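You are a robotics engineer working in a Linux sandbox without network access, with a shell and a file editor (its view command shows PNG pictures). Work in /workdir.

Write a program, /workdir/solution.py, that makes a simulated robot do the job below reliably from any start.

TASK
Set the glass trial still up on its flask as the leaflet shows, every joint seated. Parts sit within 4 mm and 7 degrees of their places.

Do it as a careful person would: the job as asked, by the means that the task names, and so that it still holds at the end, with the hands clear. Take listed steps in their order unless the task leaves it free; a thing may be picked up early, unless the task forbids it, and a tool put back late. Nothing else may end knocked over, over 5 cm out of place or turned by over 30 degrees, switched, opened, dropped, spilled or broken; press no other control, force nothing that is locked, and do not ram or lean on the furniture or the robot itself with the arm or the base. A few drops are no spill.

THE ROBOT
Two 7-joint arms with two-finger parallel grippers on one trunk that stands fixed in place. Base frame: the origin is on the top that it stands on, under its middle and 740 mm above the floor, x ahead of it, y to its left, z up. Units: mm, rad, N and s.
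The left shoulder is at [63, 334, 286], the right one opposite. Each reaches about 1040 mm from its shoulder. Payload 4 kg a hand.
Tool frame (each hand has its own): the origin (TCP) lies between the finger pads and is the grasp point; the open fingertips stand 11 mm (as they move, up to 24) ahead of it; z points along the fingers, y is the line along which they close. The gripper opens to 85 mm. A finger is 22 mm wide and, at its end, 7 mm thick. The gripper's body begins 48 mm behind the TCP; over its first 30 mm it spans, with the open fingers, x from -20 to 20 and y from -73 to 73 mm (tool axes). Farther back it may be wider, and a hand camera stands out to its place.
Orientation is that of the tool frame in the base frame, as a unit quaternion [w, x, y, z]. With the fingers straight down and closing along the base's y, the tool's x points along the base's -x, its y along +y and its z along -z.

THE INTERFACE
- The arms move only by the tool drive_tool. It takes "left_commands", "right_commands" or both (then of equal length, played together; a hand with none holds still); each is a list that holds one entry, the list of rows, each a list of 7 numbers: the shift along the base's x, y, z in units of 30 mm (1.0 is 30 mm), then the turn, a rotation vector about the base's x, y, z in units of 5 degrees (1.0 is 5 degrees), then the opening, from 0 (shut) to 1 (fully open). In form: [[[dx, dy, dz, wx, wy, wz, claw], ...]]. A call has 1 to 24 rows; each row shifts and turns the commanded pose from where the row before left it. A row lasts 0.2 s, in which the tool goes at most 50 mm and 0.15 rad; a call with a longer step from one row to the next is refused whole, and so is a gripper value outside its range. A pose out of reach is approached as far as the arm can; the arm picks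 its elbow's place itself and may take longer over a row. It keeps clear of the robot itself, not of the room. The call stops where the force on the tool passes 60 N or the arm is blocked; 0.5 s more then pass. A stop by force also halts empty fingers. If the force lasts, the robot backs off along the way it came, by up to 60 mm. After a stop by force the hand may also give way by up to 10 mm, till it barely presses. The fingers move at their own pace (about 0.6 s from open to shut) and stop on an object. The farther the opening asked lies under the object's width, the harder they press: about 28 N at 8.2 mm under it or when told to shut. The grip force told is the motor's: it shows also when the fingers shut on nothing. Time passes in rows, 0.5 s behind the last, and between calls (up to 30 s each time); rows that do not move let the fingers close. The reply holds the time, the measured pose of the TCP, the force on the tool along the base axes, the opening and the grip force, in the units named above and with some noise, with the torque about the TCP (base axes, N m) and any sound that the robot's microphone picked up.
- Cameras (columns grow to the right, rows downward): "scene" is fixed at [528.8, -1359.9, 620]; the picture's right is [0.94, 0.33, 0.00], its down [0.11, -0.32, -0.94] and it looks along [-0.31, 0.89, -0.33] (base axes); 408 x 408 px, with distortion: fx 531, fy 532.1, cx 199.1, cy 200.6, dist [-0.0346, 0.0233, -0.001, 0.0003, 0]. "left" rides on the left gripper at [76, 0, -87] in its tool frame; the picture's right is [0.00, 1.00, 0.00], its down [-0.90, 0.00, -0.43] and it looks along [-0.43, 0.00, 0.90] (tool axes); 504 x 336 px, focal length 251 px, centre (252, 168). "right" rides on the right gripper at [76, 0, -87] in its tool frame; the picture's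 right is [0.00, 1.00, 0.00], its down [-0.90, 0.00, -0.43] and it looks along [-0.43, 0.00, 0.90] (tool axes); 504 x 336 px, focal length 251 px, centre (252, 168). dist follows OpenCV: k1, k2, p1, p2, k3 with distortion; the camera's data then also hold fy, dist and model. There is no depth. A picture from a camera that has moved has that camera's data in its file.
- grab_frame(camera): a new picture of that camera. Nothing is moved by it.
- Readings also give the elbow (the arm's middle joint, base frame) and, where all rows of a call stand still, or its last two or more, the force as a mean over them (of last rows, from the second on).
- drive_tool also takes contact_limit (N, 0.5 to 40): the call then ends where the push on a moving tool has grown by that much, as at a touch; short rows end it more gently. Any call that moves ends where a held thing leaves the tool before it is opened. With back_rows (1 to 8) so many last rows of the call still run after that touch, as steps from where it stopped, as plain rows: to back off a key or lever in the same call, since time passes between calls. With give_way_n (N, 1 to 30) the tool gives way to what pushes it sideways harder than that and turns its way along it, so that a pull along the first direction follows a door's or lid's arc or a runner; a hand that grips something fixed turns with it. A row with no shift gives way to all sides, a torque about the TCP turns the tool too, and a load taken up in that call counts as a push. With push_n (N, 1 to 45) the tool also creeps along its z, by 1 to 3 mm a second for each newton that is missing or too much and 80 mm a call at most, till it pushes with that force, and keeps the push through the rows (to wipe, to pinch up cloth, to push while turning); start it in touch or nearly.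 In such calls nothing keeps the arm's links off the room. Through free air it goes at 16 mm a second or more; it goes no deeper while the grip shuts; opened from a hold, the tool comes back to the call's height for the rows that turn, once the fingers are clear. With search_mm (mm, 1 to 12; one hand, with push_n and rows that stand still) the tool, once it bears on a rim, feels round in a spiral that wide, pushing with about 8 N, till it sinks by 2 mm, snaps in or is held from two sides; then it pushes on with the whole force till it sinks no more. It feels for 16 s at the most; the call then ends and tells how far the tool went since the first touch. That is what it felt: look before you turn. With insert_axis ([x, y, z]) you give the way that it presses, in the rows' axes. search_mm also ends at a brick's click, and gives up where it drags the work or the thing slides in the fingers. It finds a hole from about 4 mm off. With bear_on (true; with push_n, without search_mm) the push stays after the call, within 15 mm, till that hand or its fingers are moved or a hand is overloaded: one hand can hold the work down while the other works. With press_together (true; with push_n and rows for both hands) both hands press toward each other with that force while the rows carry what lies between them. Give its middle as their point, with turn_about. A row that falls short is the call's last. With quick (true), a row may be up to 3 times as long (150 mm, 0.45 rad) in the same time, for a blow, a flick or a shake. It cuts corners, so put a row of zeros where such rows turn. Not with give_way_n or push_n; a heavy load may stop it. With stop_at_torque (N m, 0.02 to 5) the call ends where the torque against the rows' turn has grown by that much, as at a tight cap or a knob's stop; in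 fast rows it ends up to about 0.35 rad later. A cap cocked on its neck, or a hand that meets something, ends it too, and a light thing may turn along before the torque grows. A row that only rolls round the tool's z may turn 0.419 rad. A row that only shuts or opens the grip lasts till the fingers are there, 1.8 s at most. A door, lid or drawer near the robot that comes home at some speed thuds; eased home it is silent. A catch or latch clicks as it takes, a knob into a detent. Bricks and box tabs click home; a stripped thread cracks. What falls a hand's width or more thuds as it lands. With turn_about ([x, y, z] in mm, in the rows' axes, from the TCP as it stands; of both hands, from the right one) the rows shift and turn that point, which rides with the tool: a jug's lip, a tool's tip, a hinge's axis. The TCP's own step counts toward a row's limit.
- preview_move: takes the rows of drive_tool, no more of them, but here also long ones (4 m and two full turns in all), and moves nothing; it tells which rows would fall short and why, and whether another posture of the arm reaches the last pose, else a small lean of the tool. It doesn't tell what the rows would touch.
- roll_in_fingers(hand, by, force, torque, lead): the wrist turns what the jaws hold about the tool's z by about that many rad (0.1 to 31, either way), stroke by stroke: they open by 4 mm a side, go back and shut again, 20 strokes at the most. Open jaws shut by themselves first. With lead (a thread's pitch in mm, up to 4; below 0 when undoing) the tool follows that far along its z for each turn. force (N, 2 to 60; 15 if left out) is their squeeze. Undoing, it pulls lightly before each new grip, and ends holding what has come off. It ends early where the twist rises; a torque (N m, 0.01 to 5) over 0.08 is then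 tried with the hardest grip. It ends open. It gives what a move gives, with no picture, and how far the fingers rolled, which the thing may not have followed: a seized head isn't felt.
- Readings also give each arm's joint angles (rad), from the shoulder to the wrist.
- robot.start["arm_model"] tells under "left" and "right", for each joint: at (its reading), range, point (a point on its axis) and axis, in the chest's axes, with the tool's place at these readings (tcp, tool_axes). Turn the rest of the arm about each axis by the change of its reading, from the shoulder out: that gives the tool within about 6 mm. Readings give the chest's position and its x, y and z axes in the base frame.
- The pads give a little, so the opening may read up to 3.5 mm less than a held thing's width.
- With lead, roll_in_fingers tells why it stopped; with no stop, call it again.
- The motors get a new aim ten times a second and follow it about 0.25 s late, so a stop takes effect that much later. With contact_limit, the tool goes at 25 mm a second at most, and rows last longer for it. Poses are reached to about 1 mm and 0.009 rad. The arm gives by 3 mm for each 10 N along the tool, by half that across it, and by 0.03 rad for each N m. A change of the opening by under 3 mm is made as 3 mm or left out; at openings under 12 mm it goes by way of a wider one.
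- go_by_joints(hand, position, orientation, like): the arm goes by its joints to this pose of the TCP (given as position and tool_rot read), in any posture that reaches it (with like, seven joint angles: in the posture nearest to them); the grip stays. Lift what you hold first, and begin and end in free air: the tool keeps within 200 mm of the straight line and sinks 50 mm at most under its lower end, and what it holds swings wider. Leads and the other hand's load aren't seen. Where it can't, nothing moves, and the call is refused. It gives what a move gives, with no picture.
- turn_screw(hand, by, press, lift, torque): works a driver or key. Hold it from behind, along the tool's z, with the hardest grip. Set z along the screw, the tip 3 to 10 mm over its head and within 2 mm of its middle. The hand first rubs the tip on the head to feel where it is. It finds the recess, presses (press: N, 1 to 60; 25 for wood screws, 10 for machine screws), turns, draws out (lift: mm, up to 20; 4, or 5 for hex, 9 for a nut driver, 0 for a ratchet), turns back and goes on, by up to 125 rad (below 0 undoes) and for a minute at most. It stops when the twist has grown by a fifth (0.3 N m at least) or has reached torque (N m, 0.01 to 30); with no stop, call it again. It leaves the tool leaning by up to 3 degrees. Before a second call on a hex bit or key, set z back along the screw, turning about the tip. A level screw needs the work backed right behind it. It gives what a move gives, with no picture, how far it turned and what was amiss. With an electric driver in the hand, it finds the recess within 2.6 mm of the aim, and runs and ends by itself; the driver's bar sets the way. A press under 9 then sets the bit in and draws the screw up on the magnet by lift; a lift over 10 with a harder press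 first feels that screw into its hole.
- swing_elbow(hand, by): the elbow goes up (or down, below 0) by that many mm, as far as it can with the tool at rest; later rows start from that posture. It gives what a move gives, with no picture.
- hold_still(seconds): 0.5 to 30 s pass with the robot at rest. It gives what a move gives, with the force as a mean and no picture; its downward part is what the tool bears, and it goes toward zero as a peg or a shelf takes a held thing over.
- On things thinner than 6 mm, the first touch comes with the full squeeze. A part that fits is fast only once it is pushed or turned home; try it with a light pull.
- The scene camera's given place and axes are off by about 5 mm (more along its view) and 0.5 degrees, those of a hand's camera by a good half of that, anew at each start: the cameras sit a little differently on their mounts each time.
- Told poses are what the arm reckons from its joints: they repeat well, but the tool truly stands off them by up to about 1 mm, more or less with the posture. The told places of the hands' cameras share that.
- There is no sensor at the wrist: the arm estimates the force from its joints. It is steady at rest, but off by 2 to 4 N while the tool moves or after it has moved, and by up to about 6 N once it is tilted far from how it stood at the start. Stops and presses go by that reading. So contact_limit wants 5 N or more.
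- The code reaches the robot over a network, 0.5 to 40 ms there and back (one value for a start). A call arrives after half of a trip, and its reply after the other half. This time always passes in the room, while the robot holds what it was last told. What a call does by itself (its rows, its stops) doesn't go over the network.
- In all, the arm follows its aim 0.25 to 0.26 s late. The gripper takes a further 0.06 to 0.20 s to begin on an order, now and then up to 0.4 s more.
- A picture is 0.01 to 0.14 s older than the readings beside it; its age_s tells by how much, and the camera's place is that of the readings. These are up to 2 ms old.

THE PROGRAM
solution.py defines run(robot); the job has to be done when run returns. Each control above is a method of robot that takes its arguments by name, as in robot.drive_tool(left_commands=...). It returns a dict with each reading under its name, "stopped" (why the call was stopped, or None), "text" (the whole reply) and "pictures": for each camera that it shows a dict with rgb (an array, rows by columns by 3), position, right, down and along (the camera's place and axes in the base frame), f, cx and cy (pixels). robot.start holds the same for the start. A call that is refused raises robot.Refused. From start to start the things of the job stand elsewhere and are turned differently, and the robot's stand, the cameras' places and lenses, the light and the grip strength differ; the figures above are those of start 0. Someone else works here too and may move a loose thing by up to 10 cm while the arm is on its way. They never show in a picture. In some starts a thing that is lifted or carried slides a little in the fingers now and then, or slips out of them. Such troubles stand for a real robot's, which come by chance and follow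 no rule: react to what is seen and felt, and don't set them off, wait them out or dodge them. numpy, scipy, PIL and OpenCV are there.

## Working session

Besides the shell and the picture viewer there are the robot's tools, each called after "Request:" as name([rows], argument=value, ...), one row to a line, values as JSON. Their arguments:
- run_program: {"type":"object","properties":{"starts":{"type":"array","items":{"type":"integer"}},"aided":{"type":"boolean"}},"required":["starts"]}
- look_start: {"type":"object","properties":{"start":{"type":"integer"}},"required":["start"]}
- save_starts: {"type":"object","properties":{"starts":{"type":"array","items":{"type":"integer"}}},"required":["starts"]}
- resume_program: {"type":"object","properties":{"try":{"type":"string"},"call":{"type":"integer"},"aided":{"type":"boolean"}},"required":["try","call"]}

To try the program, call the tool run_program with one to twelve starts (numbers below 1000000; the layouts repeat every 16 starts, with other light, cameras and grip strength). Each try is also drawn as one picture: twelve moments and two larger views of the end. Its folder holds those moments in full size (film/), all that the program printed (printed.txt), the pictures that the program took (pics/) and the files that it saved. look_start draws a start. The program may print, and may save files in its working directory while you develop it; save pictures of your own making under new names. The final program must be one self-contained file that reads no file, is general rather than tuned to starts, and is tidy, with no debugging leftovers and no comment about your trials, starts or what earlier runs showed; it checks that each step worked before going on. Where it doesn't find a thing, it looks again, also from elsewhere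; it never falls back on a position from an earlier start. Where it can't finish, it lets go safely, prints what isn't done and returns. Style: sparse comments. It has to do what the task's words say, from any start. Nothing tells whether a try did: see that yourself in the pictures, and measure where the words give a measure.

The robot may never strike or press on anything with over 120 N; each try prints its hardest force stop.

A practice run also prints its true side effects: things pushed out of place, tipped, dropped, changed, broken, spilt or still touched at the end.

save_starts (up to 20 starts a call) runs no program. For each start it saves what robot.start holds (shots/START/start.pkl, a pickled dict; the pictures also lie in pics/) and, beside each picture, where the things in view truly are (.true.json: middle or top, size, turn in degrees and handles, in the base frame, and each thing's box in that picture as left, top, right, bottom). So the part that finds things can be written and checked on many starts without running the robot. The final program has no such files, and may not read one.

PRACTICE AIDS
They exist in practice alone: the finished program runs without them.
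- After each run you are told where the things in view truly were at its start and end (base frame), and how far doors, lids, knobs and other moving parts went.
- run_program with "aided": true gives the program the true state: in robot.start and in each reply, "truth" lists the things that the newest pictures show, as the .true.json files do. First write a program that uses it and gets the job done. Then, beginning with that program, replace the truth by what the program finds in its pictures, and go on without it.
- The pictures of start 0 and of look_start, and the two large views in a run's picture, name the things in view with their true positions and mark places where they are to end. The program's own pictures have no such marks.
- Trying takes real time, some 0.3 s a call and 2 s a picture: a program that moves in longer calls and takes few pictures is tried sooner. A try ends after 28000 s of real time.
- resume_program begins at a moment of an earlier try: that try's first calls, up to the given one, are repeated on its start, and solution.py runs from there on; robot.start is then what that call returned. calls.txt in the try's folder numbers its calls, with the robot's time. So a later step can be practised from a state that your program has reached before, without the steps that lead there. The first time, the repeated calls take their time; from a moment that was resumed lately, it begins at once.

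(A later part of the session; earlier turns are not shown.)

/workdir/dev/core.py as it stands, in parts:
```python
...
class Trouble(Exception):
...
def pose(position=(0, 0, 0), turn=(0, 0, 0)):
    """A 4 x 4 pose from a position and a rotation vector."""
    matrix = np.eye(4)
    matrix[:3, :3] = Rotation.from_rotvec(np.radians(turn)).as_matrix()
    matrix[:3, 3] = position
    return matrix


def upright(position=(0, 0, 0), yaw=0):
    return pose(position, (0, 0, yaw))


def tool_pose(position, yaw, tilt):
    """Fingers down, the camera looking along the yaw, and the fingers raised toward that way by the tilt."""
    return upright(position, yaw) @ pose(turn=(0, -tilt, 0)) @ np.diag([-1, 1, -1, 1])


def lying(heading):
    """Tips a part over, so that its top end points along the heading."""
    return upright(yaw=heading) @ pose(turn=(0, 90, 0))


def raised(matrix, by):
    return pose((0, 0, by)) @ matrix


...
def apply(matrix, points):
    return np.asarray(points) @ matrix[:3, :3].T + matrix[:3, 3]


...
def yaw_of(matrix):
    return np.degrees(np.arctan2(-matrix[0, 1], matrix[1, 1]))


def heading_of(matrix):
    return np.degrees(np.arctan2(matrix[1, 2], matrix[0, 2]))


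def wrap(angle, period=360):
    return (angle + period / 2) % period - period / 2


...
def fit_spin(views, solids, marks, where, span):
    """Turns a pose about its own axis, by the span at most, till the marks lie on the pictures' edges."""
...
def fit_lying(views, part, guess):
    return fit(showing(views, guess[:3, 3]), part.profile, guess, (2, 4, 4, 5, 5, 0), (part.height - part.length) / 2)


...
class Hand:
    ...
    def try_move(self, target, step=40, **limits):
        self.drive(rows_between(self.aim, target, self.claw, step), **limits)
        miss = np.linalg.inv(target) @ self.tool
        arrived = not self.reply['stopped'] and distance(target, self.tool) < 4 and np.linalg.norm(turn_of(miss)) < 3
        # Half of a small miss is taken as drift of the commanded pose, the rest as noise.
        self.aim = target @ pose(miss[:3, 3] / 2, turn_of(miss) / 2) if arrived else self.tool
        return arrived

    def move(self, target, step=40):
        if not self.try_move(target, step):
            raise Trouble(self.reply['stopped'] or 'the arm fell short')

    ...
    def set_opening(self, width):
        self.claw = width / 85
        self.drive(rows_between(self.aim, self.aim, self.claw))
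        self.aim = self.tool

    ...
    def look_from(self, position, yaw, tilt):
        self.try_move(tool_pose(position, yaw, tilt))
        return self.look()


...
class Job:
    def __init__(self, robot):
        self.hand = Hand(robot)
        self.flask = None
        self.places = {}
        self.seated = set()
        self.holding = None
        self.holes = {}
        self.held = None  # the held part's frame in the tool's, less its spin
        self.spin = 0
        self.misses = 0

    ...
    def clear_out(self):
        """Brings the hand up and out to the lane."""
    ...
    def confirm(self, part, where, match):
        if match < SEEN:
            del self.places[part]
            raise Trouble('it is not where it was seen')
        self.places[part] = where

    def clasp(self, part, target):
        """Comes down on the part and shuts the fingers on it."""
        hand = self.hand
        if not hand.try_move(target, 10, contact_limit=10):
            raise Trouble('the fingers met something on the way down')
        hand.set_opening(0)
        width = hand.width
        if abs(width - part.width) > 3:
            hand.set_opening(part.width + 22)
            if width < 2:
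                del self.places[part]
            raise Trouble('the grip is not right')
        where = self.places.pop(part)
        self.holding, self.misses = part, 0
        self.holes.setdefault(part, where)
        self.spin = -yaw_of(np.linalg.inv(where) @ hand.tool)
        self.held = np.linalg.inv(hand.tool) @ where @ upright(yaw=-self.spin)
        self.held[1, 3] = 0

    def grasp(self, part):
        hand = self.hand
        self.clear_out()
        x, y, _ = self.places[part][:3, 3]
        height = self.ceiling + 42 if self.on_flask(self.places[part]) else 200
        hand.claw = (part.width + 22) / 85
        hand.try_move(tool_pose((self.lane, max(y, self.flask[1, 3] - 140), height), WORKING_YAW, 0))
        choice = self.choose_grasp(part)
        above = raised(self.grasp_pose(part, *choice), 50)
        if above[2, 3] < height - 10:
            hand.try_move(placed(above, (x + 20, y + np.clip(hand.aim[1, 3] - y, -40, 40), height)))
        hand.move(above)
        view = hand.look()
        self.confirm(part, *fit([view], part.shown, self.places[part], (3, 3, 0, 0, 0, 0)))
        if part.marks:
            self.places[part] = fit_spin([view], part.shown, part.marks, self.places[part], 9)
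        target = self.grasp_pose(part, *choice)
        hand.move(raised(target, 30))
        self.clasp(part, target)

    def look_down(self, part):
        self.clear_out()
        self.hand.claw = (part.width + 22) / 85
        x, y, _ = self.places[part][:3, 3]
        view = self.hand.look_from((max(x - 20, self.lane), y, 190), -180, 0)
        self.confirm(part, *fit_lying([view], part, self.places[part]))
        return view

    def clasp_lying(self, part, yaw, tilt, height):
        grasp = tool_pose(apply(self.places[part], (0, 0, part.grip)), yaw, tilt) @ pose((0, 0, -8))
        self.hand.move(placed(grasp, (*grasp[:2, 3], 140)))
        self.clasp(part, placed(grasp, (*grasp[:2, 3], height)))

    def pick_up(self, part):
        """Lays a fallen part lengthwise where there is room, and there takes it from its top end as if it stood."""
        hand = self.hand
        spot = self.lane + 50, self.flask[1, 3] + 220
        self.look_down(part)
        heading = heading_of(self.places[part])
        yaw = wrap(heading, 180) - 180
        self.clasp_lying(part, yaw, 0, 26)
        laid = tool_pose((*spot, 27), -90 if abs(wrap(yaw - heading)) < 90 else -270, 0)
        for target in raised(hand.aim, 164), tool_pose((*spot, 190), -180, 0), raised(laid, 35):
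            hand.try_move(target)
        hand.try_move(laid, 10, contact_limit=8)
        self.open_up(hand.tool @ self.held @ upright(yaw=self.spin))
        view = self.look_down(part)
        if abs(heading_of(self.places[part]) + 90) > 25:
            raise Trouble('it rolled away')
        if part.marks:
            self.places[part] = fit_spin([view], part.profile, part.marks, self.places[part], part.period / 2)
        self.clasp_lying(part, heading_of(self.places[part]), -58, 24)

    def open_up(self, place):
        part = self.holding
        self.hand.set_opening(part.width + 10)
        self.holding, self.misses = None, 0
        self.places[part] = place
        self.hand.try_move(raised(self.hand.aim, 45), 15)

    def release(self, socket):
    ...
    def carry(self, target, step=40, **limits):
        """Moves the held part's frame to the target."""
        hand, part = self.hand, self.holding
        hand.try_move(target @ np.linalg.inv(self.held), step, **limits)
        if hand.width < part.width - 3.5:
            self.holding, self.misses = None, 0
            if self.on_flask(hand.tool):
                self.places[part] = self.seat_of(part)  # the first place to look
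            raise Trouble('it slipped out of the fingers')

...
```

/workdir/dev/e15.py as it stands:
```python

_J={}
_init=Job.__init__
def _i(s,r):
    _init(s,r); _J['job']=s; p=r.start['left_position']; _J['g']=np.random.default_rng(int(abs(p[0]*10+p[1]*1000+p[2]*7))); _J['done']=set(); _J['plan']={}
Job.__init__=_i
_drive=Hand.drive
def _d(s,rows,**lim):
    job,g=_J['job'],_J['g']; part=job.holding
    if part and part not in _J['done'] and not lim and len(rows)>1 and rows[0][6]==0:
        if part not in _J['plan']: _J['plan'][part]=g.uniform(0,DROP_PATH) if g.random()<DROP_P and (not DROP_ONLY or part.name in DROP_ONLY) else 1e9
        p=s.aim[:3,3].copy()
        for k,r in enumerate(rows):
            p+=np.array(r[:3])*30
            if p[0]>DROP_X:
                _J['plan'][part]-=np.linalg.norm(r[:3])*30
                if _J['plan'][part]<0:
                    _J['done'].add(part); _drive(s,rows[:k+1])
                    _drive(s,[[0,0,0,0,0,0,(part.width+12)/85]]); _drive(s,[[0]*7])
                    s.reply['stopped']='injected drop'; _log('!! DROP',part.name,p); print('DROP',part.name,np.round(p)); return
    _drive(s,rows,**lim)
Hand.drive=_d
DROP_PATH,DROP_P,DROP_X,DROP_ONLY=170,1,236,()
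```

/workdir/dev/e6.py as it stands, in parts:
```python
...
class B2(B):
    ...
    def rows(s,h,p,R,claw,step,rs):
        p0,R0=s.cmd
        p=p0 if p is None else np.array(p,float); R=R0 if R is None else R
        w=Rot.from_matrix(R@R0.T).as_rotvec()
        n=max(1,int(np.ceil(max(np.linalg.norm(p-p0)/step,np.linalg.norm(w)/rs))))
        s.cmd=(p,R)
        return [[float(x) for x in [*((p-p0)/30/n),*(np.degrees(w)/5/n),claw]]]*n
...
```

```bash
cd /workdir && awk '/DROP/{q=1} q' runs/031_start1/log.txt | grep -E "=====|DROP|TROUBLE|FALLEN|fit |spin|clasp|pick_up" | grep -v "crown_in_hand\|check_seated\|flute\|scale_spin" | cut -c1-215 | head -90
```

```text
!! DROP thermometer adapter [ 260.  -126.8  178.7]
!! TROUBLE insert it slipped out of the fingers
    fit fit_lying [ 254.  -172.4   14.1] mid [ 252. -173.   14.] heading -164 t93 spin -0  m 0.77 moved [0.4 0.4 0.6]  | true [ 253. -173.   13.] y-162 t96
    fit fit_lying [ 253.9 -172.4   14.2] mid [ 252.  -172.9   14. ] heading -165 t93 spin 0  m 0.77 moved [ 0.6 -0.1  0.7]  | true [ 253. -173.   13.] y-162 t96
    fit fit_lying [ 253.9 -172.4   14.2] mid [ 252. -173.   14.] heading -163 t94 spin -0  m 0.77 moved [0.7 0.6 0.7]  | true [ 253. -173.   13.] y-162 t96
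FALLEN thermometer adapter [ 254.  -172.4   14.1] mid [ 252. -173.   14.] heading -164 t93 spin -0   | true [ 253. -173.   13.] y-162 t96
    fit fit_lying [ 252.8 -172.8   12.7] mid [ 250.9 -173.4   12.7] heading -164 t89 spin -0  m 0.75 moved [-1.1 -0.4 -1.5]  | true [ 253. -173.   13.] y-162 t96
  #45 71s clasp_lying [228.0, -179.8, 139.9] F[-0.6, -1.1, 0.6] w42.8
  #46 77s clasp [227.2, -180.0, 25.4] F[-0.1, -2.1, 0.4] w42.8
  #47 78s clasp [227.7, -180.8, 25.7] F[-0.4, -2.2, 0.6] w20.4
  #48 80s pick_up [227.9, -179.8, 189.7] F[1.1, -0.8, -0.6] w20.4
  #49 82s pick_up [289.8, 70.3, 189.4] F[-0.4, -2.3, 1.0] w20.4
  #50 84s pick_up [290.3, 69.7, 62.3] F[0.8, -2.0, -0.5] w20.4
  #51 86s pick_up [289.7, 69.1, 27.4] F[0.9, 0.2, 1.0] w20.4
    fit fit_lying [289.3  96.5  14.5] mid [289.4  94.6  14.8] heading -87 t83 spin -0  m 0.80 moved [-0.4  1.1  0.1]  | true [290.  96.  13.] y-87 t96
  #57 97s clasp_lying [291.0, 64.4, 140.5] F[-2.5, -0.1, 2.6] w43.1
  #58 102s clasp [291.3, 63.9, 23.9] F[-2.3, -0.3, 1.8] w43.1
  #59 103s clasp [291.2, 63.7, 24.1] F[-2.8, -1.0, 2.5] w20.4
    fit inspect [ 269.6 -200.2  138.2] yaw -112.5 lean [-5.1 -8.5]  m 0.50 moved [ 0.4 -0.5  0.4]  | true [ 269. -202.  137.] y-135 t12
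===== thermometer
    fit grasp [ 165.1 -502.1   97. ] yaw -0.0 lean [0. 0.]  m 0.67 moved [0.5 0.3 0. ]  | true [ 165. -502.   97.] y0 t1
  #80 129s clasp [166.5, -497.3, 138.8] F[1.0, -2.2, 0.7] w27.7
  #81 131s clasp [167.2, -497.6, 139.3] F[0.4, -2.4, 1.7] w5.9
!! DROP thermometer [ 248.8 -375.   246.7]
!! TROUBLE insert it slipped out of the fingers
    fit fit_lying [ 263.5 -281.2    7.7] mid [ 260.7 -296.9    7.1] heading 80 t88 spin 0  m 0.71 moved [0.4 0.1 1.7]  | true [ 261. -297.    6.] y67 t88
    fit fit_lying [ 265.3 -270.1    6.9] mid [ 268.1 -254.4    7.1] heading -100 t91 spin 0  m 0.51 moved [0.3 0.  0.9]  | true [ 261. -297.    6.] y67 t88
    fit fit_lying [ 272.6 -206.7    6.5] mid [ 273.6 -190.8    5.8] heading -94 t88 spin 0  m 0.22 moved [ 2.5 -0.9  0.5]  | true [ 261. -297.    6.] y67 t88
FALLEN thermometer [ 263.5 -281.2    7.7] mid [ 260.7 -296.9    7.1] heading 80 t88 spin 0   | true [ 261. -297.    6.] y67 t88
    fit fit_lying [ 263.6 -281.     8.4] mid [ 260.7 -296.8    7.7] heading 80 t88 spin 0  m 0.73 moved [0.  0.1 0.7]  | true [ 261. -297.    6.] y67 t88
  #97 167s clasp_lying [270.3, -246.4, 140.2] F[-0.3, -2.6, -0.4] w28.8
  #98 172s clasp [269.4, -246.3, 26.6] F[0.0, -2.5, 1.7] w28.8
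  #99 173s clasp [269.3, -246.2, 26.5] F[-0.5, -2.5, 1.8] w5.9
  #100 176s pick_up [269.6, -246.2, 190.0] F[-0.1, -2.6, -0.3] w5.6
  #101 178s pick_up [289.3, 69.6, 190.0] F[0.4, -1.8, 0.2] w5.6
  #102 182s pick_up [290.4, 69.9, 63.4] F[-0.8, -1.7, 1.3] w5.6
  #103 184s pick_up [290.0, 70.1, 27.3] F[-0.8, -2.3, -0.8] w5.6
    fit fit_lying [289.9 105.4   9.4] mid [289.9 121.4   8.8] heading -90 t88 spin 0  m 0.73 moved [-0.1  0.1  0.4]  | true [289. 122.   6.] y-101 t88
  #109 194s clasp_lying [289.7, 62.4, 139.4] F[-3.0, 1.3, 0.0] w28.0
  #110 199s clasp [289.5, 62.4, 24.6] F[-3.2, -0.5, 0.6] w28.0
  #111 200s clasp [289.4, 62.4, 24.6] F[-3.3, -0.5, 0.6] w5.9
    fit inspect [ 268.7 -202.4  208.3] yaw -112.1 lean [0.2 0.3]  m 0.56 moved [-1.3 -1.6  1.2]  | true [ 268. -204.  206.] y-191 t0
    fit grasp [ 114.5 -192.3  164. ] yaw -16.0 lean [0. 0.]  m 0.69 moved [-0.   0.2  0. ]  | true [ 115. -191.  164.] y-191 t0
  #137 235s clasp [117.4, -188.9, 206.3] F[0.1, -0.9, -0.2] w28.0
  #138 236s clasp [117.4, -188.9, 206.3] F[0.4, -1.0, -0.3] w5.9
    fit grasp [ 113.7 -192.2  164. ] yaw 37.0 lean [0. 0.]  m 0.71 moved [-0.9  0.3  0. ]  | true [ 114. -191.  164.] y-175 t0
  #157 257s clasp [115.8, -188.2, 206.2] F[1.1, -2.6, 0.3] w28.0
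  #158 258s clasp [115.8, -188.2, 206.2] F[1.2, -2.7, 0.2] w5.9
    fit grasp [ 113.3 -192.1  164. ] yaw -8.0 lean [0. 0.]  m 0.69 moved [-1.2  0.3  0. ]  | true [ 114. -191.  164.] y-212 t0
  #177 280s clasp [115.1, -188.2, 206.6] F[0.9, -1.7, -0.8] w28.0
  #178 281s clasp [115.1, -188.2, 206.5] F[0.7, -1.8, -0.7] w5.9
    fit grasp [ 113.1 -191.1  164. ] yaw 4.0 lean [0. 0.]  m 0.72 moved [-1.4  1.4  0. ]  | true [ 114. -191.  164.] y-207 t0
  #197 303s clasp [114.6, -186.3, 206.3] F[-0.4, -2.8, 0.6] w28.0
  #198 304s clasp [114.6, -186.3, 206.4] F[-0.1, -2.6, 0.7] w5.9
    fit grasp [ 113.1 -191.1  164. ] yaw 11.0 lean [0. 0.]  m 0.71 moved [-1.4  1.4  0. ]  | true [ 113. -190.  164.] y-212 t0
  #217 325s clasp [114.4, -186.1, 205.9] F[0.7, -2.8, -0.2] w28.0
  #218 326s clasp [114.4, -186.1, 206.0] F[0.6, -2.8, 0.1] w5.9
===== feed funnel
    fit grasp [ 164.7 -437.6   50. ] yaw -5.3 lean [0. 0.]  m 0.64 moved [-0.1 -1.   0. ]  | true [ 164.5 -437.    50. ] y0 t0
    spin grasp -0.9 from -5.3  | true [ 164.5 -437.    50. ] y0 t0
  #233 342s clasp [165.9, -434.8, 121.7] F[1.7, -3.5, -0.1] w45.9
  #234 343s clasp [166.6, -434.5, 123.6] F[1.7, -3.2, 1.6] w24.4
!! DROP feed funnel [ 265.  -234.5  208. ]
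!! TROUBLE insert it slipped out of the fingers
    fit fit_lying [ 188.4 -120.9   19.9] mid [ 188.7 -146.8   22.6] heading -89 t84 spin -0  m 0.39 moved [ 4.1 -0.8  4.9]  | true [ 262.5 -238.    24. ] y-7 t0
    fit fit_lying [ 186.7 -176.3   24. ] mid [ 185.8 -150.5   21.7] heading 92 t95 spin -0  m 0.34 moved [-6.4 -3.   9. ]  | true [ 262.5 -238.    24. ] y-7 t0
    fit fit_lying [ 202.2 -267.    16.5] mid [ 225.5 -255.5   17.6] heading 26 t88 spin 0  m 0.30 moved [-1.3  4.2  1.5]  | true [ 262.5 -238.    24. ] y-7 t0
    spin note_standing -6.4 from -0.0  | true [ 262.5 -238.    24. ] y-7 t0
FALLEN feed funnel [ 262.6 -238.1   24. ] yaw -6.4 lean [0. 0.]   | true [ 262.5 -238.    24. ] y-7 t0
    fit grasp [ 262.5 -238.4   24. ] yaw -6.4 lean [0. 0.]  m 0.66 moved [-0.1 -0.3  0. ]  | true [ 262.5 -238.    24. ] y-7 t0
    spin grasp -7.8 from -6.4  | true [ 262.5 -238.    24. ] y-7 t0
  #255 376s clasp [264.6, -235.1, 96.7] F[0.6, -0.8, -0.4] w45.9
  #256 377s clasp [264.2, -235.5, 97.5] F[1.7, -0.7, 0.6] w24.4
    fit inspect [ 269.7 -200.2  138. ] yaw -112.6 lean [-0.6 -1.4]  m 0.59 moved [-0.1 -0.3 -0.9]  | true [ 269.5 -200.   139. ] y1 t0
    spin inspect -0.4 from -0.2  | true [ 269.5 -200.   139. ] y1 t0
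===== stopper
    fit grasp [ 164.7 -305.5   50. ] yaw -0.0 lean [0. 0.]  m 0.62 moved [0.3 0.  0. ]  | true [ 165.  -305.    50.5] y0 t0
  #280 405s clasp [165.2, -303.3, 81.6] F[1.7, -2.4, -0.5] w43.7
  #281 406s clasp [165.1, -303.1, 81.1] F[1.9, -2.2, -0.5] w20.7
    fit inspect [ 269.9 -199.8  139.4] yaw -112.5 lean [0.5 1.4]  m 0.45 moved [0.7 0.9 0.9]  | true [ 270.  -200.   138.5] y0 t0
!! DROP stopper [ 267.8 -176.2  200.9]
!! TROUBLE insert it slipped out of the fingers
    fit fit_lying [ 265.2 -206.2   15.2] mid [ 265.4 -204.8   15.1] heading -97 t87 spin -0  m 0.71 moved [ 0.1 -0.2  1.7]  | true [ 265. -206.   13.] y21 t77
    fit fit_lying [ 265.3 -206.5   15.3] mid [ 265.5 -205.    15.1] heading -95 t83 spin 0  m 0.72 moved [ 0.1 -0.1  1.8]  | true [ 265. -206.   13.] y21 t77
    fit fit_lying [ 265.3 -206.    15. ] mid [ 265.5 -204.5   15. ] heading -98 t88 spin -0  m 0.70 moved [ 0.6 -0.   1.5]  | true [ 265. -206.   13.] y21 t77
FALLEN stopper [ 265.3 -206.5   15.3] mid [ 265.5 -205.    15.1] heading -95 t83 spin 0   | true [ 265. -206.   13.] y21 t77
    fit fit_lying [ 264.9 -206.1   14.3] mid [ 265.1 -204.6   14.1] heading -96 t84 spin 0  m 0.72 moved [-0.4  0.4 -1. ]  | true [ 265. -206.   13.] y21 t77
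  #300 436s clasp_lying [262.9, -228.5, 140.0] F[0.0, -2.9, -0.7] w43.7
  #301 442s clasp [262.3, -229.6, 25.8] F[-0.2, -1.4, 1.2] w43.7
  #302 443s clasp [262.3, -229.6, 25.9] F[-0.2, -1.7, 1.1] w20.4
```

```bash
cd /workdir && cat > dev/e15b.py <<'EOF'
DROP_ONLY=('feed funnel','stopper','packed column','still head','cold finger')
EOF
cat dev/core.py dev/hook.py dev/e15.py dev/e15b.py > solution.py; python3 -m py_compile solution.py && echo ok
cat > dev/fall.py <<'EOF'
import sys,glob,re
for f in sorted(glob.glob(f'/workdir/runs/{sys.argv[1]}_start*/log.txt'),key=lambda f:int(re.findall(r'start(\d+)',f)[0])):
    print(f.split('/')[-2]); q=False
    for l in open(f):
        if l.startswith('====='): q=False
        if 'DROP' in l: q=True
        if q and (l.startswith(('!!','FALLEN')) or 'fit inspect' in l or l.startswith('    spin') and 'grasp' not in l or 'heard' in l or ('stopped' in l and 'insert' not in l)) and 'slipped' not in l: print('  ',re.sub(r'\s+',' ',l.strip())[:170])
EOF
python3 dev/fall.py 031 | tail -42; awk '/===== thermometer$/{p=1} p' runs/031_start0/log.txt | grep -E "clasp" | tail -3 | cut -c1-100
```

```text
ok
   spin note_standing -6.4 from -0.0 | true [ 262.5 -238. 24. ] y-7 t0
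   FALLEN feed funnel [ 262.6 -238.1 24. ] yaw -6.4 lean [0. 0.] | true [ 262.5 -238. 24. ] y-7 t0
   fit inspect [ 269.7 -200.2 138. ] yaw -112.6 lean [-0.6 -1.4] m 0.59 moved [-0.1 -0.3 -0.9] | true [ 269.5 -200. 139. ] y1 t0
   spin inspect -0.4 from -0.2 | true [ 269.5 -200. 139. ] y1 t0
   spin check_seated 0.6 from -0.0 | true [ 114.5 -110. 136. ] y1 t0
   !! DROP stopper [ 267.8 -176.2 200.9]
   FALLEN stopper [ 265.3 -206.5 15.3] mid [ 265.5 -205. 15.1] heading -95 t83 spin 0 | true [ 265. -206. 13.] y21 t77
   fit inspect [ 270.2 -202.2 139.9] yaw -112.3 lean [3.8 7.6] m 0.37 moved [-1.1 -1.9 0.8] | true [ 270. -201. 140.5] y-13 t9
   !! DROP packed column [239.9 86.6 190. ]
   FALLEN packed column [241.1 87. 24. ] yaw -0.0 lean [0. 0.] | true [241. 87. 24.] y0 t0
   fit inspect [ 270.1 -200.5 138.4] yaw -112.4 lean [-0.3 -0. ] m 0.66 moved [ 0.2 -0. 0.1] | true [ 270. -200. 138.] y0 t0
   !! DROP still head [ 266.6 -214.6 199.7]
   spin note_standing 38.8 from -0.0 | true [ 263. -213. 24.] y39 t0
   FALLEN still head [ 264. -216.8 24. ] yaw 38.8 lean [0. 0.] | true [ 263. -213. 24.] y39 t0
   fit inspect [ 270. -200.1 138.6] yaw -112.6 lean [-0.5 -0.4] m 0.63 moved [ 0.2 -0.2 -0.2] | true [ 268. -196. 139.] y45 t0
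   spin inspect 44.9 from 44.8 | true [ 268. -196. 139.] y45 t0
   spin check_seated -0.3 from -0.0 | true [ 115. -151. 196.] y0 t0
   !! DROP cold finger [ 255.1 -122.7 193.1]
   spin note_standing -2.4 from -0.0 | true [ 255. -122. 44.] y-1 t0
   FALLEN cold finger [ 254.6 -121.3 44. ] yaw -2.4 lean [0. 0.] | true [ 255. -122. 44.] y-1 t0
   fit inspect [ 269.6 -201.2 158.2] yaw -112.6 lean [-0.4 -0.4] m 0.52 moved [-0. -0. -0.2] | true [ 270. -200. 159.] y0 t0
   spin inspect -0.6 from 0.0 | true [ 270. -200. 159.] y0 t0
   spin check_seated 0.4 from -0.0 | true [ 115. -150. 256.] y1 t0
031_start2
   !! DROP thermometer adapter [245.7 -15.8 187. ]
   FALLEN thermometer adapter [244. -14.9 24. ] yaw -0.2 lean [0. 0.] | true [244. -16. 24.] y-2 t0
   fit inspect [ 270.9 -199.2 137.7] yaw -112.6 lean [-0.8 -1.2] m 0.50 moved [ 0.2 0.3 -1.1] | true [ 270. -199. 139.] y0 t0
   !! DROP thermometer [ 254.3 -338.7 247.2]
   !! TROUBLE set_up the thermometer was not found
031_start3
   !! DROP thermometer adapter [239.6 19.5 190. ]
   FALLEN thermometer adapter [273. 7.7 13.4] mid [274.8 6.9 13.3] heading -23 t92 spin -0 | true [275. 6. 13.] y-25 t96
   fit inspect [ 270.3 -199. 138.6] yaw -112.4 lean [0.9 1.4] m 0.44 moved [0.4 0.9 0.6] | true [ 270. -200. 138.] y-90 t1
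   !! DROP thermometer [ 257.9 -303.5 247.9]
   FALLEN thermometer [ 236.4 -207.8 6.7] mid [ 239.4 -223.5 6.1] heading 101 t88 spin -0 | true [ 240. -225. 6.] y-68 t88
   #98 182s clasp [229.2, -173.1, 59.9] F[0.7, 0.0, 2.9] w28.4 stopped in row 10 (left hand): the force on the tool changed by as much as was asked; the commanded pose now l
   !! TROUBLE pick_up the fingers met something on the way down
   #104 194s clasp [229.7, -173.2, 60.0] F[0.2, -0.9, 3.2] w28.4 stopped in row 10 (left hand): the force on the tool changed by as much as was asked; the commanded pose now
   !! TROUBLE pick_up the fingers met something on the way down
   #109 206s clasp [229.5, -173.5, 60.1] F[1.3, -1.8, 1.5] w28.4 stopped in row 10 (left hand): the force on the tool changed by as much as was asked; the commanded pose now
   !! TROUBLE pick_up the fingers met something on the way down
   !! TROUBLE set_up the thermometer could not be seated
  #95 163s clasp [212.6, -280.3, 67.3] F[3.3, -1.0, 0.5] w27.7 stopped in row 9 (left hand): the for
  #100 172s clasp_lying [213.0, -280.5, 139.5] F[2.7, -1.3, 0.0] w27.7
  #101 176s clasp [213.6, -281.3, 67.4] F[2.4, -0.3, 1.4] w27.7 stopped in row 9 (left hand): the fo
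```

Request:
run_program(starts=[4,5,6,7,8,9], aided=true)

```text
start 4: the program ran to its end; ended at 256 s after 177 calls; force stops 0; side effects: none; picture: runs/032_start4/film.png
truly, at the start (base frame, mm): packed column middle [165.0, 137.0, 66.0], turned 90.0 degrees; still head middle [171.0, -371.0, 68.0], turned 90.0 degrees; cold finger middle [165.0, 5.0, 51.0], turned 90.0 degrees; thermometer adapter middle [165.0, 71.0, 52.0], turned 90.0 degrees; thermometer middle [165.0, -502.0, 81.0], turned 90.0 degrees; feed funnel middle [166.0, -437.0, 76.0], turned 90.0 degrees; stopper middle [165.0, -305.0, 49.0], turned 90.0 degrees
truly, at the end (base frame, mm): packed column middle [165.0, 137.0, 66.0], turned 90.0 degrees; still head middle [171.0, -371.0, 68.0], turned 90.0 degrees; cold finger middle [165.0, 5.0, 51.0], turned 90.0 degrees; thermometer adapter middle [115.0, -189.0, 138.0], turned 90.0 degrees; thermometer middle [115.0, -189.0, 148.0], turned 90.0 degrees; feed funnel middle [117.0, -110.0, 162.0], turned 91.0 degrees; stopper middle [183.0, -222.0, 13.0], turned 108.0 degrees; trial still leaflet middle [-154.0, -435.0, 133.0], turned 79.0 degrees
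thermometer adapter: it slid in the fingers
DROP feed funnel [ 246. -347.  194.]
feed funnel: it slipped out of the fingers
DROP stopper [ 271. -197.  171.]
stopper: it slipped out of the fingers
stopper: the grip is not right
stopper: the fingers met something on the way down
stopper: the fingers met something on the way down
Stopped: the stopper could not be seated
Not done: stopper, packed column, still head, cold finger

start 5: the program ran to its end; ended at 413 s after 278 calls; force stops 0; side effects: none; picture: runs/032_start5/film.png
truly, at the start (base frame, mm): packed column middle [165.0, 137.0, 66.0], turned 90.0 degrees; still head middle [171.0, -371.0, 68.0], turned 90.0 degrees; cold finger middle [165.0, 5.0, 51.0], turned 90.0 degrees; thermometer adapter middle [165.0, 71.0, 52.0], turned 90.0 degrees; thermometer middle [165.0, -502.0, 81.0], turned 90.0 degrees; feed funnel middle [167.0, -437.0, 76.0], turned 90.0 degrees; stopper middle [165.0, -305.0, 49.0], turned 90.0 degrees
truly, at the end (base frame, mm): packed column middle [115.0, -150.0, 156.0], turned 90.0 degrees; still head middle [215.0, -228.0, 24.0], turned 98.0 degrees; cold finger middle [165.0, 5.0, 51.0], turned 90.0 degrees; thermometer adapter middle [115.0, -190.0, 138.0], turned 90.0 degrees; thermometer middle [115.0, -190.0, 148.0], turned 90.0 degrees; feed funnel middle [117.0, -110.0, 162.0], turned 89.0 degrees; stopper middle [115.0, -111.0, 211.0], turned 90.0 degrees; trial still leaflet middle [-166.0, -361.0, 133.0], turned 85.0 degrees
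DROP feed funnel [ 247. -347.  194.]
feed funnel: it slipped out of the fingers
DROP stopper [ 269. -176.  201.]
stopper: it slipped out of the fingers
stopper: it is turned by -9 degrees
DROP packed column [244.  51. 190.]
packed column: it slipped out of the fingers
DROP still head [ 263. -232.  198.]
still head: it slipped out of the fingers
still head: the fingers met something on the way down
still head: the fingers met something on the way down
still head: the fingers met something on the way down
Stopped: the still head could not be seated
Not done: still head, cold finger

start 6: the program ran to its end; ended at 233 s after 158 calls; force stops 0; side effects: none; picture: runs/032_start6/film.png
truly, at the start (base frame, mm): packed column middle [165.0, 137.0, 66.0], turned 90.0 degrees; still head middle [171.0, -371.0, 68.0], turned 90.0 degrees; cold finger middle [165.0, 5.0, 51.0], turned 90.0 degrees; thermometer adapter middle [165.0, 71.0, 52.0], turned 90.0 degrees; thermometer middle [165.0, -502.0, 81.0], turned 90.0 degrees; feed funnel middle [166.0, -437.0, 76.0], turned 90.0 degrees; stopper middle [165.0, -305.0, 49.0], turned 90.0 degrees
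truly, at the end (base frame, mm): packed column middle [165.0, 137.0, 66.0], turned 90.0 degrees; still head middle [171.0, -371.0, 68.0], turned 90.0 degrees; cold finger middle [165.0, 5.0, 51.0], turned 90.0 degrees; thermometer adapter middle [115.0, -190.0, 138.0], turned 90.0 degrees; thermometer middle [116.0, -190.0, 148.0], turned 90.0 degrees; feed funnel middle [117.0, -110.0, 162.0], turned 92.0 degrees; stopper middle [238.0, -157.0, 13.0], turned 92.0 degrees; trial still leaflet middle [-112.0, -494.0, 133.0], turned 86.0 degrees
DROP feed funnel [ 253. -310.  199.]
feed funnel: it slipped out of the fingers
DROP stopper [ 265. -154.  233.]
stopper: it slipped out of the fingers
stopper: the fingers met something on the way down
stopper: the fingers met something on the way down
stopper: the fingers met something on the way down
Stopped: the stopper could not be seated
Not done: stopper, packed column, still head, cold finger

start 7: the program ran to its end; ended at 141 s after 100 calls; force stops 0; side effects: none; picture: runs/032_start7/film.png
truly, at the start (base frame, mm): packed column middle [165.0, 137.0, 66.0], turned 90.0 degrees; still head middle [171.0, -371.0, 68.0], turned 90.0 degrees; cold finger middle [165.0, 5.0, 51.0], turned 90.0 degrees; thermometer adapter middle [165.0, 71.0, 52.0], turned 90.0 degrees; thermometer middle [165.0, -502.0, 81.0], turned 90.0 degrees; feed funnel middle [167.0, -437.0, 76.0], turned 90.0 degrees; stopper middle [165.0, -305.0, 49.0], turned 90.0 degrees
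truly, at the end (base frame, mm): packed column middle [165.0, 137.0, 66.0], turned 90.0 degrees; still head middle [171.0, -371.0, 68.0], turned 90.0 degrees; cold finger middle [165.0, 5.0, 51.0], turned 90.0 degrees; thermometer adapter middle [116.0, -191.0, 138.0], turned 90.0 degrees; thermometer middle [116.0, -191.0, 148.0], turned 90.0 degrees; feed funnel middle [228.0, -449.0, 15.0], turned 21.0 degrees; stopper middle [165.0, -305.0, 49.0], turned 90.0 degrees; trial still leaflet middle [-107.0, -441.0, 133.0], turned 88.0 degrees
DROP feed funnel [ 240. -385.  190.]
feed funnel: it slipped out of the fingers
feed funnel: the arm fell short
feed funnel: the arm fell short
feed funnel: the arm fell short
Stopped: the feed funnel could not be seated
Not done: feed funnel, stopper, packed column, still head, cold finger

start 8: the program ran to its end; ended at 451 s after 317 calls; force stops 0; side effects: none; picture: runs/032_start8/film.png
truly, at the start (base frame, mm): packed column middle [165.0, 137.0, 66.0], turned 90.0 degrees; still head middle [171.0, -371.0, 68.0], turned 90.0 degrees; cold finger middle [165.0, 5.0, 51.0], turned 90.0 degrees; thermometer adapter middle [165.0, 71.0, 52.0], turned 90.0 degrees; thermometer middle [165.0, -502.0, 81.0], turned 90.0 degrees; feed funnel middle [166.0, -437.0, 76.0], turned 90.0 degrees; stopper middle [165.0, -305.0, 49.0], turned 90.0 degrees
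truly, at the end (base frame, mm): packed column middle [115.0, -150.0, 156.0], turned 95.0 degrees; still head middle [122.0, -150.0, 214.0], turned 90.0 degrees; cold finger middle [116.0, -150.0, 257.0], turned -90.0 degrees; thermometer adapter middle [116.0, -191.0, 138.0], turned 90.0 degrees; thermometer middle [116.0, -191.0, 148.0], turned 90.0 degrees; feed funnel middle [116.0, -110.0, 162.0], turned 91.0 degrees; stopper middle [115.0, -110.0, 211.0], turned 90.0 degrees; trial still leaflet middle [-164.0, -445.0, 133.0], turned 98.0 degrees
DROP feed funnel [ 252. -310.  200.]
feed funnel: it slipped out of the fingers
DROP stopper [ 271. -198.  171.]
stopper: it slipped out of the fingers
DROP packed column [244.  50. 190.]
packed column: it slipped out of the fingers
DROP still head [ 255. -260.  196.]
still head: it slipped out of the fingers
DROP cold finger [240. -48. 190.]
cold finger: it slipped out of the fingers
The still is set up.

start 9: the program ran to its end; ended at 411 s after 308 calls; force stops 0; side effects: none; picture: runs/032_start9/film.png
truly, at the start (base frame, mm): packed column middle [165.0, 137.0, 66.0], turned 90.0 degrees; still head middle [171.0, -371.0, 68.0], turned 90.0 degrees; cold finger middle [165.0, 5.0, 51.0], turned 90.0 degrees; thermometer adapter middle [165.0, 71.0, 52.0], turned 90.0 degrees; stopper middle [165.0, -305.0, 49.0], turned 90.0 degrees
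truly, at the end (base frame, mm): packed column middle [115.0, -150.0, 156.0], turned 90.0 degrees; still head middle [121.0, -150.0, 214.0], turned 90.0 degrees; cold finger middle [115.0, -150.0, 257.0], turned 91.0 degrees; thermometer adapter middle [115.0, -190.0, 138.0], turned 90.0 degrees; thermometer middle [115.0, -190.0, 148.0], turned 90.0 degrees; feed funnel middle [117.0, -110.0, 162.0], turned 91.0 degrees; stopper middle [115.0, -110.0, 211.0], turned 89.0 degrees; trial still leaflet middle [-127.0, -409.0, 133.0], turned 89.0 degrees
DROP feed funnel [ 258. -271.  203.]
feed funnel: it slipped out of the fingers
DROP stopper [ 255. -225.  180.]
stopper: it slipped out of the fingers
DROP packed column [251. -21. 192.]
packed column: it slipped out of the fingers
DROP still head [ 262. -232.  198.]
still head: it slipped out of the fingers
DROP cold finger [ 255. -123.  193.]
cold finger: it slipped out of the fingers
The still is set up.
```

```bash
cd /workdir; awk '/===== stopper/{p=1} p' runs/032_start4/log.txt | awk '/DROP/{q=1} q' | grep -E "fit|clasp|TROUBLE|FALLEN" | sed 's/  */ /g' | cut -c1-175 | head -16; echo; python3 dev/fall.py 032 | grep -E "^032|FALLEN|spin|askew" | grep -v "note_standing" | cut -c1-150 | tail -48
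```

```text
!! TROUBLE insert it slipped out of the fingers
 fit fit_lying [ 186.8 -125.5 14.7] mid [ 186.6 -127. 14.8] heading 82 t91 spin 0 m 0.27 moved [ 1. -4.4 1.2] | true [ 269. -199. 24.5] y0 t0
 fit fit_lying [353.2 425.9 12.9] mid [353.6 424.4 12.8] heading 104 t87 spin -0 m 0.27 moved [-0.1 0.7 -0.6] | true [ 269. -199. 24.5] y0 t0
 fit fit_lying [352.9 424.7 13.4] mid [353.3 423.3 13.4] heading 106 t90 spin 0 m 0.26 moved [ 1.2 0.1 -0.1] | true [ 269. -199. 24.5] y0 t0
FALLEN stopper [ 269.1 -197.4 24. ] yaw -0.2 lean [0. 0.] | true [ 269. -199. 24.5] y0 t0
 fit grasp [ 262.1 -200.4 24. ] yaw -0.2 lean [0. 0.] m 0.62 moved [-7. -3.1 0. ] | true [ 258. -202. 24.5] y1 t2
 #154 212s clasp [262.9, -198.9, 56.1] F[-0.2, -1.4, 0.8] w42.9
 #155 214s clasp [262.9, -198.8, 56.2] F[-0.3, -1.3, 0.8] w0.0
 #156 215s clasp [262.9, -198.8, 56.1] F[-0.3, -1.3, 0.8] w42.9
!! TROUBLE grasp the grip is not right
 fit fit_lying [ 181.3 -221. 14.3] mid [ 182.7 -220.5 14.1] heading -160 t82 spin 0 m 0.69 moved [-0.4 -0. 0.8] | true [ 183. -222. 13.] y18 t77
 fit fit_lying [ 181.3 -221. 14.3] mid [ 182.7 -220.6 14.1] heading -161 t81 spin -1 m 0.69 moved [-0.4 -0.3 0.8] | true [ 183. -222. 13.] y18 t77
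 fit fit_lying [ 181.4 -221. 14.3] mid [ 182.8 -220.5 14.1] heading -159 t82 spin 1 m 0.69 moved [-0.6 0.2 0.8] | true [ 183. -222. 13.] y18 t77
FALLEN stopper [ 181.3 -221. 14.3] mid [ 182.7 -220.5 14.1] heading -160 t82 spin 0 | true [ 183. -222. 13.] y18 t77
 fit fit_lying [ 181.3 -221.4 14.1] mid [ 182.7 -220.9 13.9] heading -163 t82 spin 0 m 0.76 moved [-0. -0.4 -0.2] | true [ 183. -222. 13.] y18 t77
 #168 238s clasp_lying [160.2, -227.7, 140.4] F[0.5, -0.3, -1.2] w43.2

032_start4
   FALLEN feed funnel [ 243.2 -349.5 24. ] yaw -7.9 lean [0. 0.] | true [ 243.5 -351. 24. ] y-6 t0
   spin inspect -0.3 from 0.1 | true [ 269.5 -200. 138. ] y2 t0
   spin check_seated 1.2 from -0.2 | true [ 115.5 -110. 136. ] y1 t0
   FALLEN stopper [ 269.1 -197.4 24. ] yaw -0.2 lean [0. 0.] | true [ 269. -199. 24.5] y0 t0
   FALLEN stopper [ 181.3 -221. 14.3] mid [ 182.7 -220.5 14.1] heading -160 t82 spin 0 | true [ 183. -222. 13.] y18 t77
032_start5
   FALLEN feed funnel [ 245.6 -350.1 24. ] yaw 5.3 lean [0. 0.] | true [ 243.5 -351. 24. ] y6 t0
   spin inspect -2.2 from 0.2 | true [ 269.5 -200. 139. ] y-1 t0
   spin check_seated 0.5 from 0.2 | true [ 115.5 -110. 136. ] y-1 t0
   FALLEN stopper [ 268.5 -206.8 14.8] mid [ 268.6 -205.4 14.6] heading -95 t83 spin 0 | true [ 266. -207. 13.] y16 t77
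   FALLEN packed column [244.3 51.9 24. ] yaw 0.2 lean [0. 0.] | true [243. 51. 24.] y0 t0
   FALLEN still head [ 232.6 -232. 14.7] mid [ 215. -231.2 18. ] heading 177 t79 spin -1 | true [ 215. -228. 24.] y8 t74
032_start6
   FALLEN feed funnel [ 250.6 -312.1 24. ] yaw -14.7 lean [0. 0.] | true [ 250.5 -313. 24. ] y-11 t0
   spin inspect 3.1 from 0.1 | true [ 269.5 -200. 139. ] y3 t0
   spin check_seated 1.2 from -0.2 | true [ 115.5 -110. 136. ] y2 t0
   FALLEN stopper [ 236.6 -156.7 14.6] mid [ 238.1 -156.6 14.4] heading -177 t81 spin -0 | true [ 238. -157. 13.] y2 t77
032_start7
   FALLEN feed funnel [ 235.9 -426.1 19.4] mid [ 226.6 -450.2 16.2] heading -111 t97 spin -0 | true [ 228. -449. 15.] y-69 t87
032_start8
   FALLEN feed funnel [ 253. -312.4 24. ] yaw 4.1 lean [0. 0.] | true [ 251.5 -311. 24. ] y6 t0
   spin inspect -0.9 from 0.0 | true [ 268.5 -200. 138. ] y0 t0
   spin check_seated 1.2 from 0.4 | true [ 114.5 -110. 136. ] y1 t0
   FALLEN stopper [ 269.9 -202. 24. ] yaw 0.4 lean [0. 0.] | true [ 269. -200. 24.5] y0 t0
   FALLEN packed column [243.2 49.2 24. ] yaw 0.4 lean [0. 0.] | true [244. 51. 24.] y8 t0
   FALLEN still head [ 253.7 -263.2 24. ] yaw 24.3 lean [0. 0.] | true [ 252. -259. 24.] y23 t0
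   spin inspect 45.1 from 45.2 | true [ 269. -196. 139.] y44 t0
   spin check_seated 0.1 from 0.4 | true [ 116. -150. 196.] y0 t0
   FALLEN cold finger [291.1 -59.4 14. ] mid [292. -59.9 14. ] heading -32 t91 spin -0 | true [292. -58. 14.] y-26 t92
   spin pick_up -83.1 from -88.9 | true [292. 96. 14.] y-79 t91
   spin inspect 165.6 from 167.4 | true [ 268. -201. 158.] y-194 t4
   spin check_seated 178.8 from 179.1 | true [ 116. -150. 256.] y-180 t0
032_start9
   FALLEN feed funnel [ 256. -273.9 24. ] yaw -11.9 lean [0. 0.]
   spin inspect 0.6 from 0.1 | true [ 269.5 -199. 139. ] y1 t0
   spin check_seated 0.7 from 0.1 | true [ 114.5 -110. 136. ] y1 t0
   FALLEN stopper [ 252.8 -225.6 24. ] yaw 0.1 lean [0. 0.] | true [ 254. -227. 24.5] y-1 t0
   FALLEN packed column [248.8 -19.8 24. ] yaw 0.1 lean [0. 0.] | true [250. -21. 24.] y0 t0
   FALLEN still head [ 259.1 -234.3 24. ] yaw 33.7 lean [0. 0.] | true [ 259. -232. 24.] y33 t0
   spin inspect 45.3 from 45.4 | true [ 269. -196. 139.] y45 t0
   spin check_seated -0.5 from 0.1 | true [ 115. -150. 196.] y0 t0
   FALLEN cold finger [ 254.2 -119.2 44. ] yaw -0.1 lean [0. 0.] | true [ 256. -120. 44.] y3 t0
   spin inspect 0.6 from -0.1 | true [ 270. -199. 159.] y1 t1
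   spin check_seated -1.4 from 0.1 | true [ 115. -150. 256.] y1 t0
```

```bash
cd /workdir && python3 - <<'EOF'
s=open('dev/core.py').read()
def rep(a,b,n=1):
    global s
    assert s.count(a)==n,(s.count(a),a)
    s=s.replace(a,b)
a=s.index("    def clasp(self"); b=s.index("    def grasp(self")
s=s[:a]+'''    def clasp(self, part, target, width):
        """Comes down on the part and shuts the fingers on it, where it has this width."""
        hand = self.hand
        if not hand.try_move(target, 10, contact_limit=10):
            raise Trouble('the fingers met something on the way down')
        hand.set_opening(0)
        self.grip_width = hand.width
        if abs(self.grip_width - width) > 3:
            hand.set_opening(width + 22)
            if self.grip_width < 2:
                del self.places[part]
            raise Trouble('the grip is not right')
        where = self.places.pop(part)
        self.holding, self.misses = part, 0
        self.holes.setdefault(part, where)
        self.spin = -yaw_of(np.linalg.inv(where) @ hand.tool)
        self.held = np.linalg.inv(hand.tool) @ where @ upright(yaw=-self.spin)
        self.held[1, 3] = 0

'''+s[b:]
rep("        self.clasp(part, target)\n","        self.clasp(part, target, part.width)\n")
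a=s.index("    def look_down(self"); b=s.index("    def open_up(self")
s=s[:a]+'''    def look_down(self, part):
        self.clear_out()
        x, y, _ = self.places[part][:3, 3]
        view = self.hand.look_from((max(x - 20, self.lane), max(y, -330), 190), -180, 0)
        self.confirm(part, *fit_lying([view], part, self.places[part]))
        return view

    def clasp_lying(self, part, grasp, width):
        """Shifts the grasp up between the fingers till their tips just clear the bench."""
        opening = width + 12
        self.hand.claw = opening / 85
        up = (0, 0, 1) - grasp[2, 1] * grasp[:3, 1]
        height = 2 + abs(grasp[2, :3]) @ (11, opening / 2 + 7, 23)
        grasp = pose(up / up[2] * (height - grasp[2, 3])) @ grasp
        self.hand.move(raised(grasp, 115))
        self.clasp(part, grasp, width)

    def lay_out(self, part):
        """Takes a fallen part by its outer end and lays it lengthwise where there is room."""
        hand, where = self.hand, self.places[part]
        grip, width = (part.grip - 4, part.width) if where[0, 2] > -0.3 else (-14, min(part.width, 18))
        x, y, _ = point = apply(where, (0, 0, grip))
        lean = min((y + 300) / 4.5, 0), 20 if x < self.lane + 8 else 0, 0  # for reach, and away from the racks
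        self.clasp_lying(part, pose(point, lean) @ tool_pose((0, 0, 0), heading_of(where) % 180 // 90 * -180
                                                             + heading_of(where) % 180 - 180, 0), width)
        spot = self.lane + 50, self.flask[1, 3] + 250, where[2, 3] + 1
        laid = pose(spot) @ lying(-90) @ upright(yaw=180 * round(self.spin / 180))
        hand.try_move(raised(hand.aim, 160))
        hand.try_move(tool_pose((*spot[:2], 190), -180, 0))
        self.carry(raised(laid, 40))
        self.carry(laid, 10, contact_limit=8)
        self.open_up(pose(spot) @ lying(-90))

    def pick_up(self, part):
        """Takes a fallen part from its top end, so that it sits in the fingers as if it had stood."""
        self.look_down(part)
        self.lay_out(part)
        view = self.look_down(part)
        where = self.places[part]
        if abs(heading_of(where) + 90) > 25:
            raise Trouble('it rolled away')
        if part.marks:
            self.places[part] = fit_spin([view], part.profile, part.marks, where, part.period / 2)
        grasp = tool_pose(apply(where, (0, 0, part.grip)), heading_of(where), -58) @ pose((0, 0, -8))
        self.clasp_lying(part, grasp, part.width)

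'''+s[b:]
rep('''        self.clasp_lying(part, pose(point, lean) @ tool_pose((0, 0, 0), heading_of(where) % 180 // 90 * -180
                                                             + heading_of(where) % 180 - 180, 0), width)
''','''        self.clasp_lying(part, pose(point, lean) @ tool_pose((0, 0, 0), wrap(heading_of(where), 180) - 180, 0), width)
''')
rep("        if hand.width < part.width - 3.5:","        if hand.width < self.grip_width - 3.5:")
rep("        self.spin = 0\n","        self.grip_width = 0\n        self.spin = 0\n")
open('dev/core.py','w').write(s)
EOF
cat >> dev/e15.py <<'EOF'
_J['kick']=True
EOF
python3 - <<'EOF'
s=open('/workdir/dev/e15.py').read()
s=s.replace("""                    _J['done'].add(part); _drive(s,rows[:k+1])
""","""                    _J['done'].add(part); _drive(s,rows[:k+1])
                    if g.random()<DROP_TILT: a=g.uniform(0,6.28); _drive(s,[[0,0,0,1.2*np.cos(a),1.2*np.sin(a),0,0]]*2)
""").replace("s.reply['stopped']='injected drop';","s.aim=s.tool; s.reply['stopped']='injected drop';").replace("DROP_PATH,","DROP_TILT=0.85\nDROP_PATH,",1) if False else s.replace("""                    _J['done'].add(part); _drive(s,rows[:k+1])
""","""                    _J['done'].add(part); _drive(s,rows[:k+1])
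                    if g.random()<DROP_TILT: a=g.uniform(0,6.28); _drive(s,[[0,0,0,float(1.1*np.cos(a)),float(1.1*np.sin(a)),0,0]]*2)
""")+"DROP_TILT=0.85\n"
open('/workdir/dev/e15.py','w').write(s)
EOF
cat > dev/e15b.py <<'EOF'
DROP_ONLY=('feed funnel','stopper','packed column','still head','cold finger','thermometer adapter'); DROP_P=0.6
EOF
cat dev/core.py dev/hook.py dev/e15.py dev/e15b.py > solution.py; python3 -m py_compile solution.py && echo ok; awk 'length>120' dev/core.py
```

```text
ok
```

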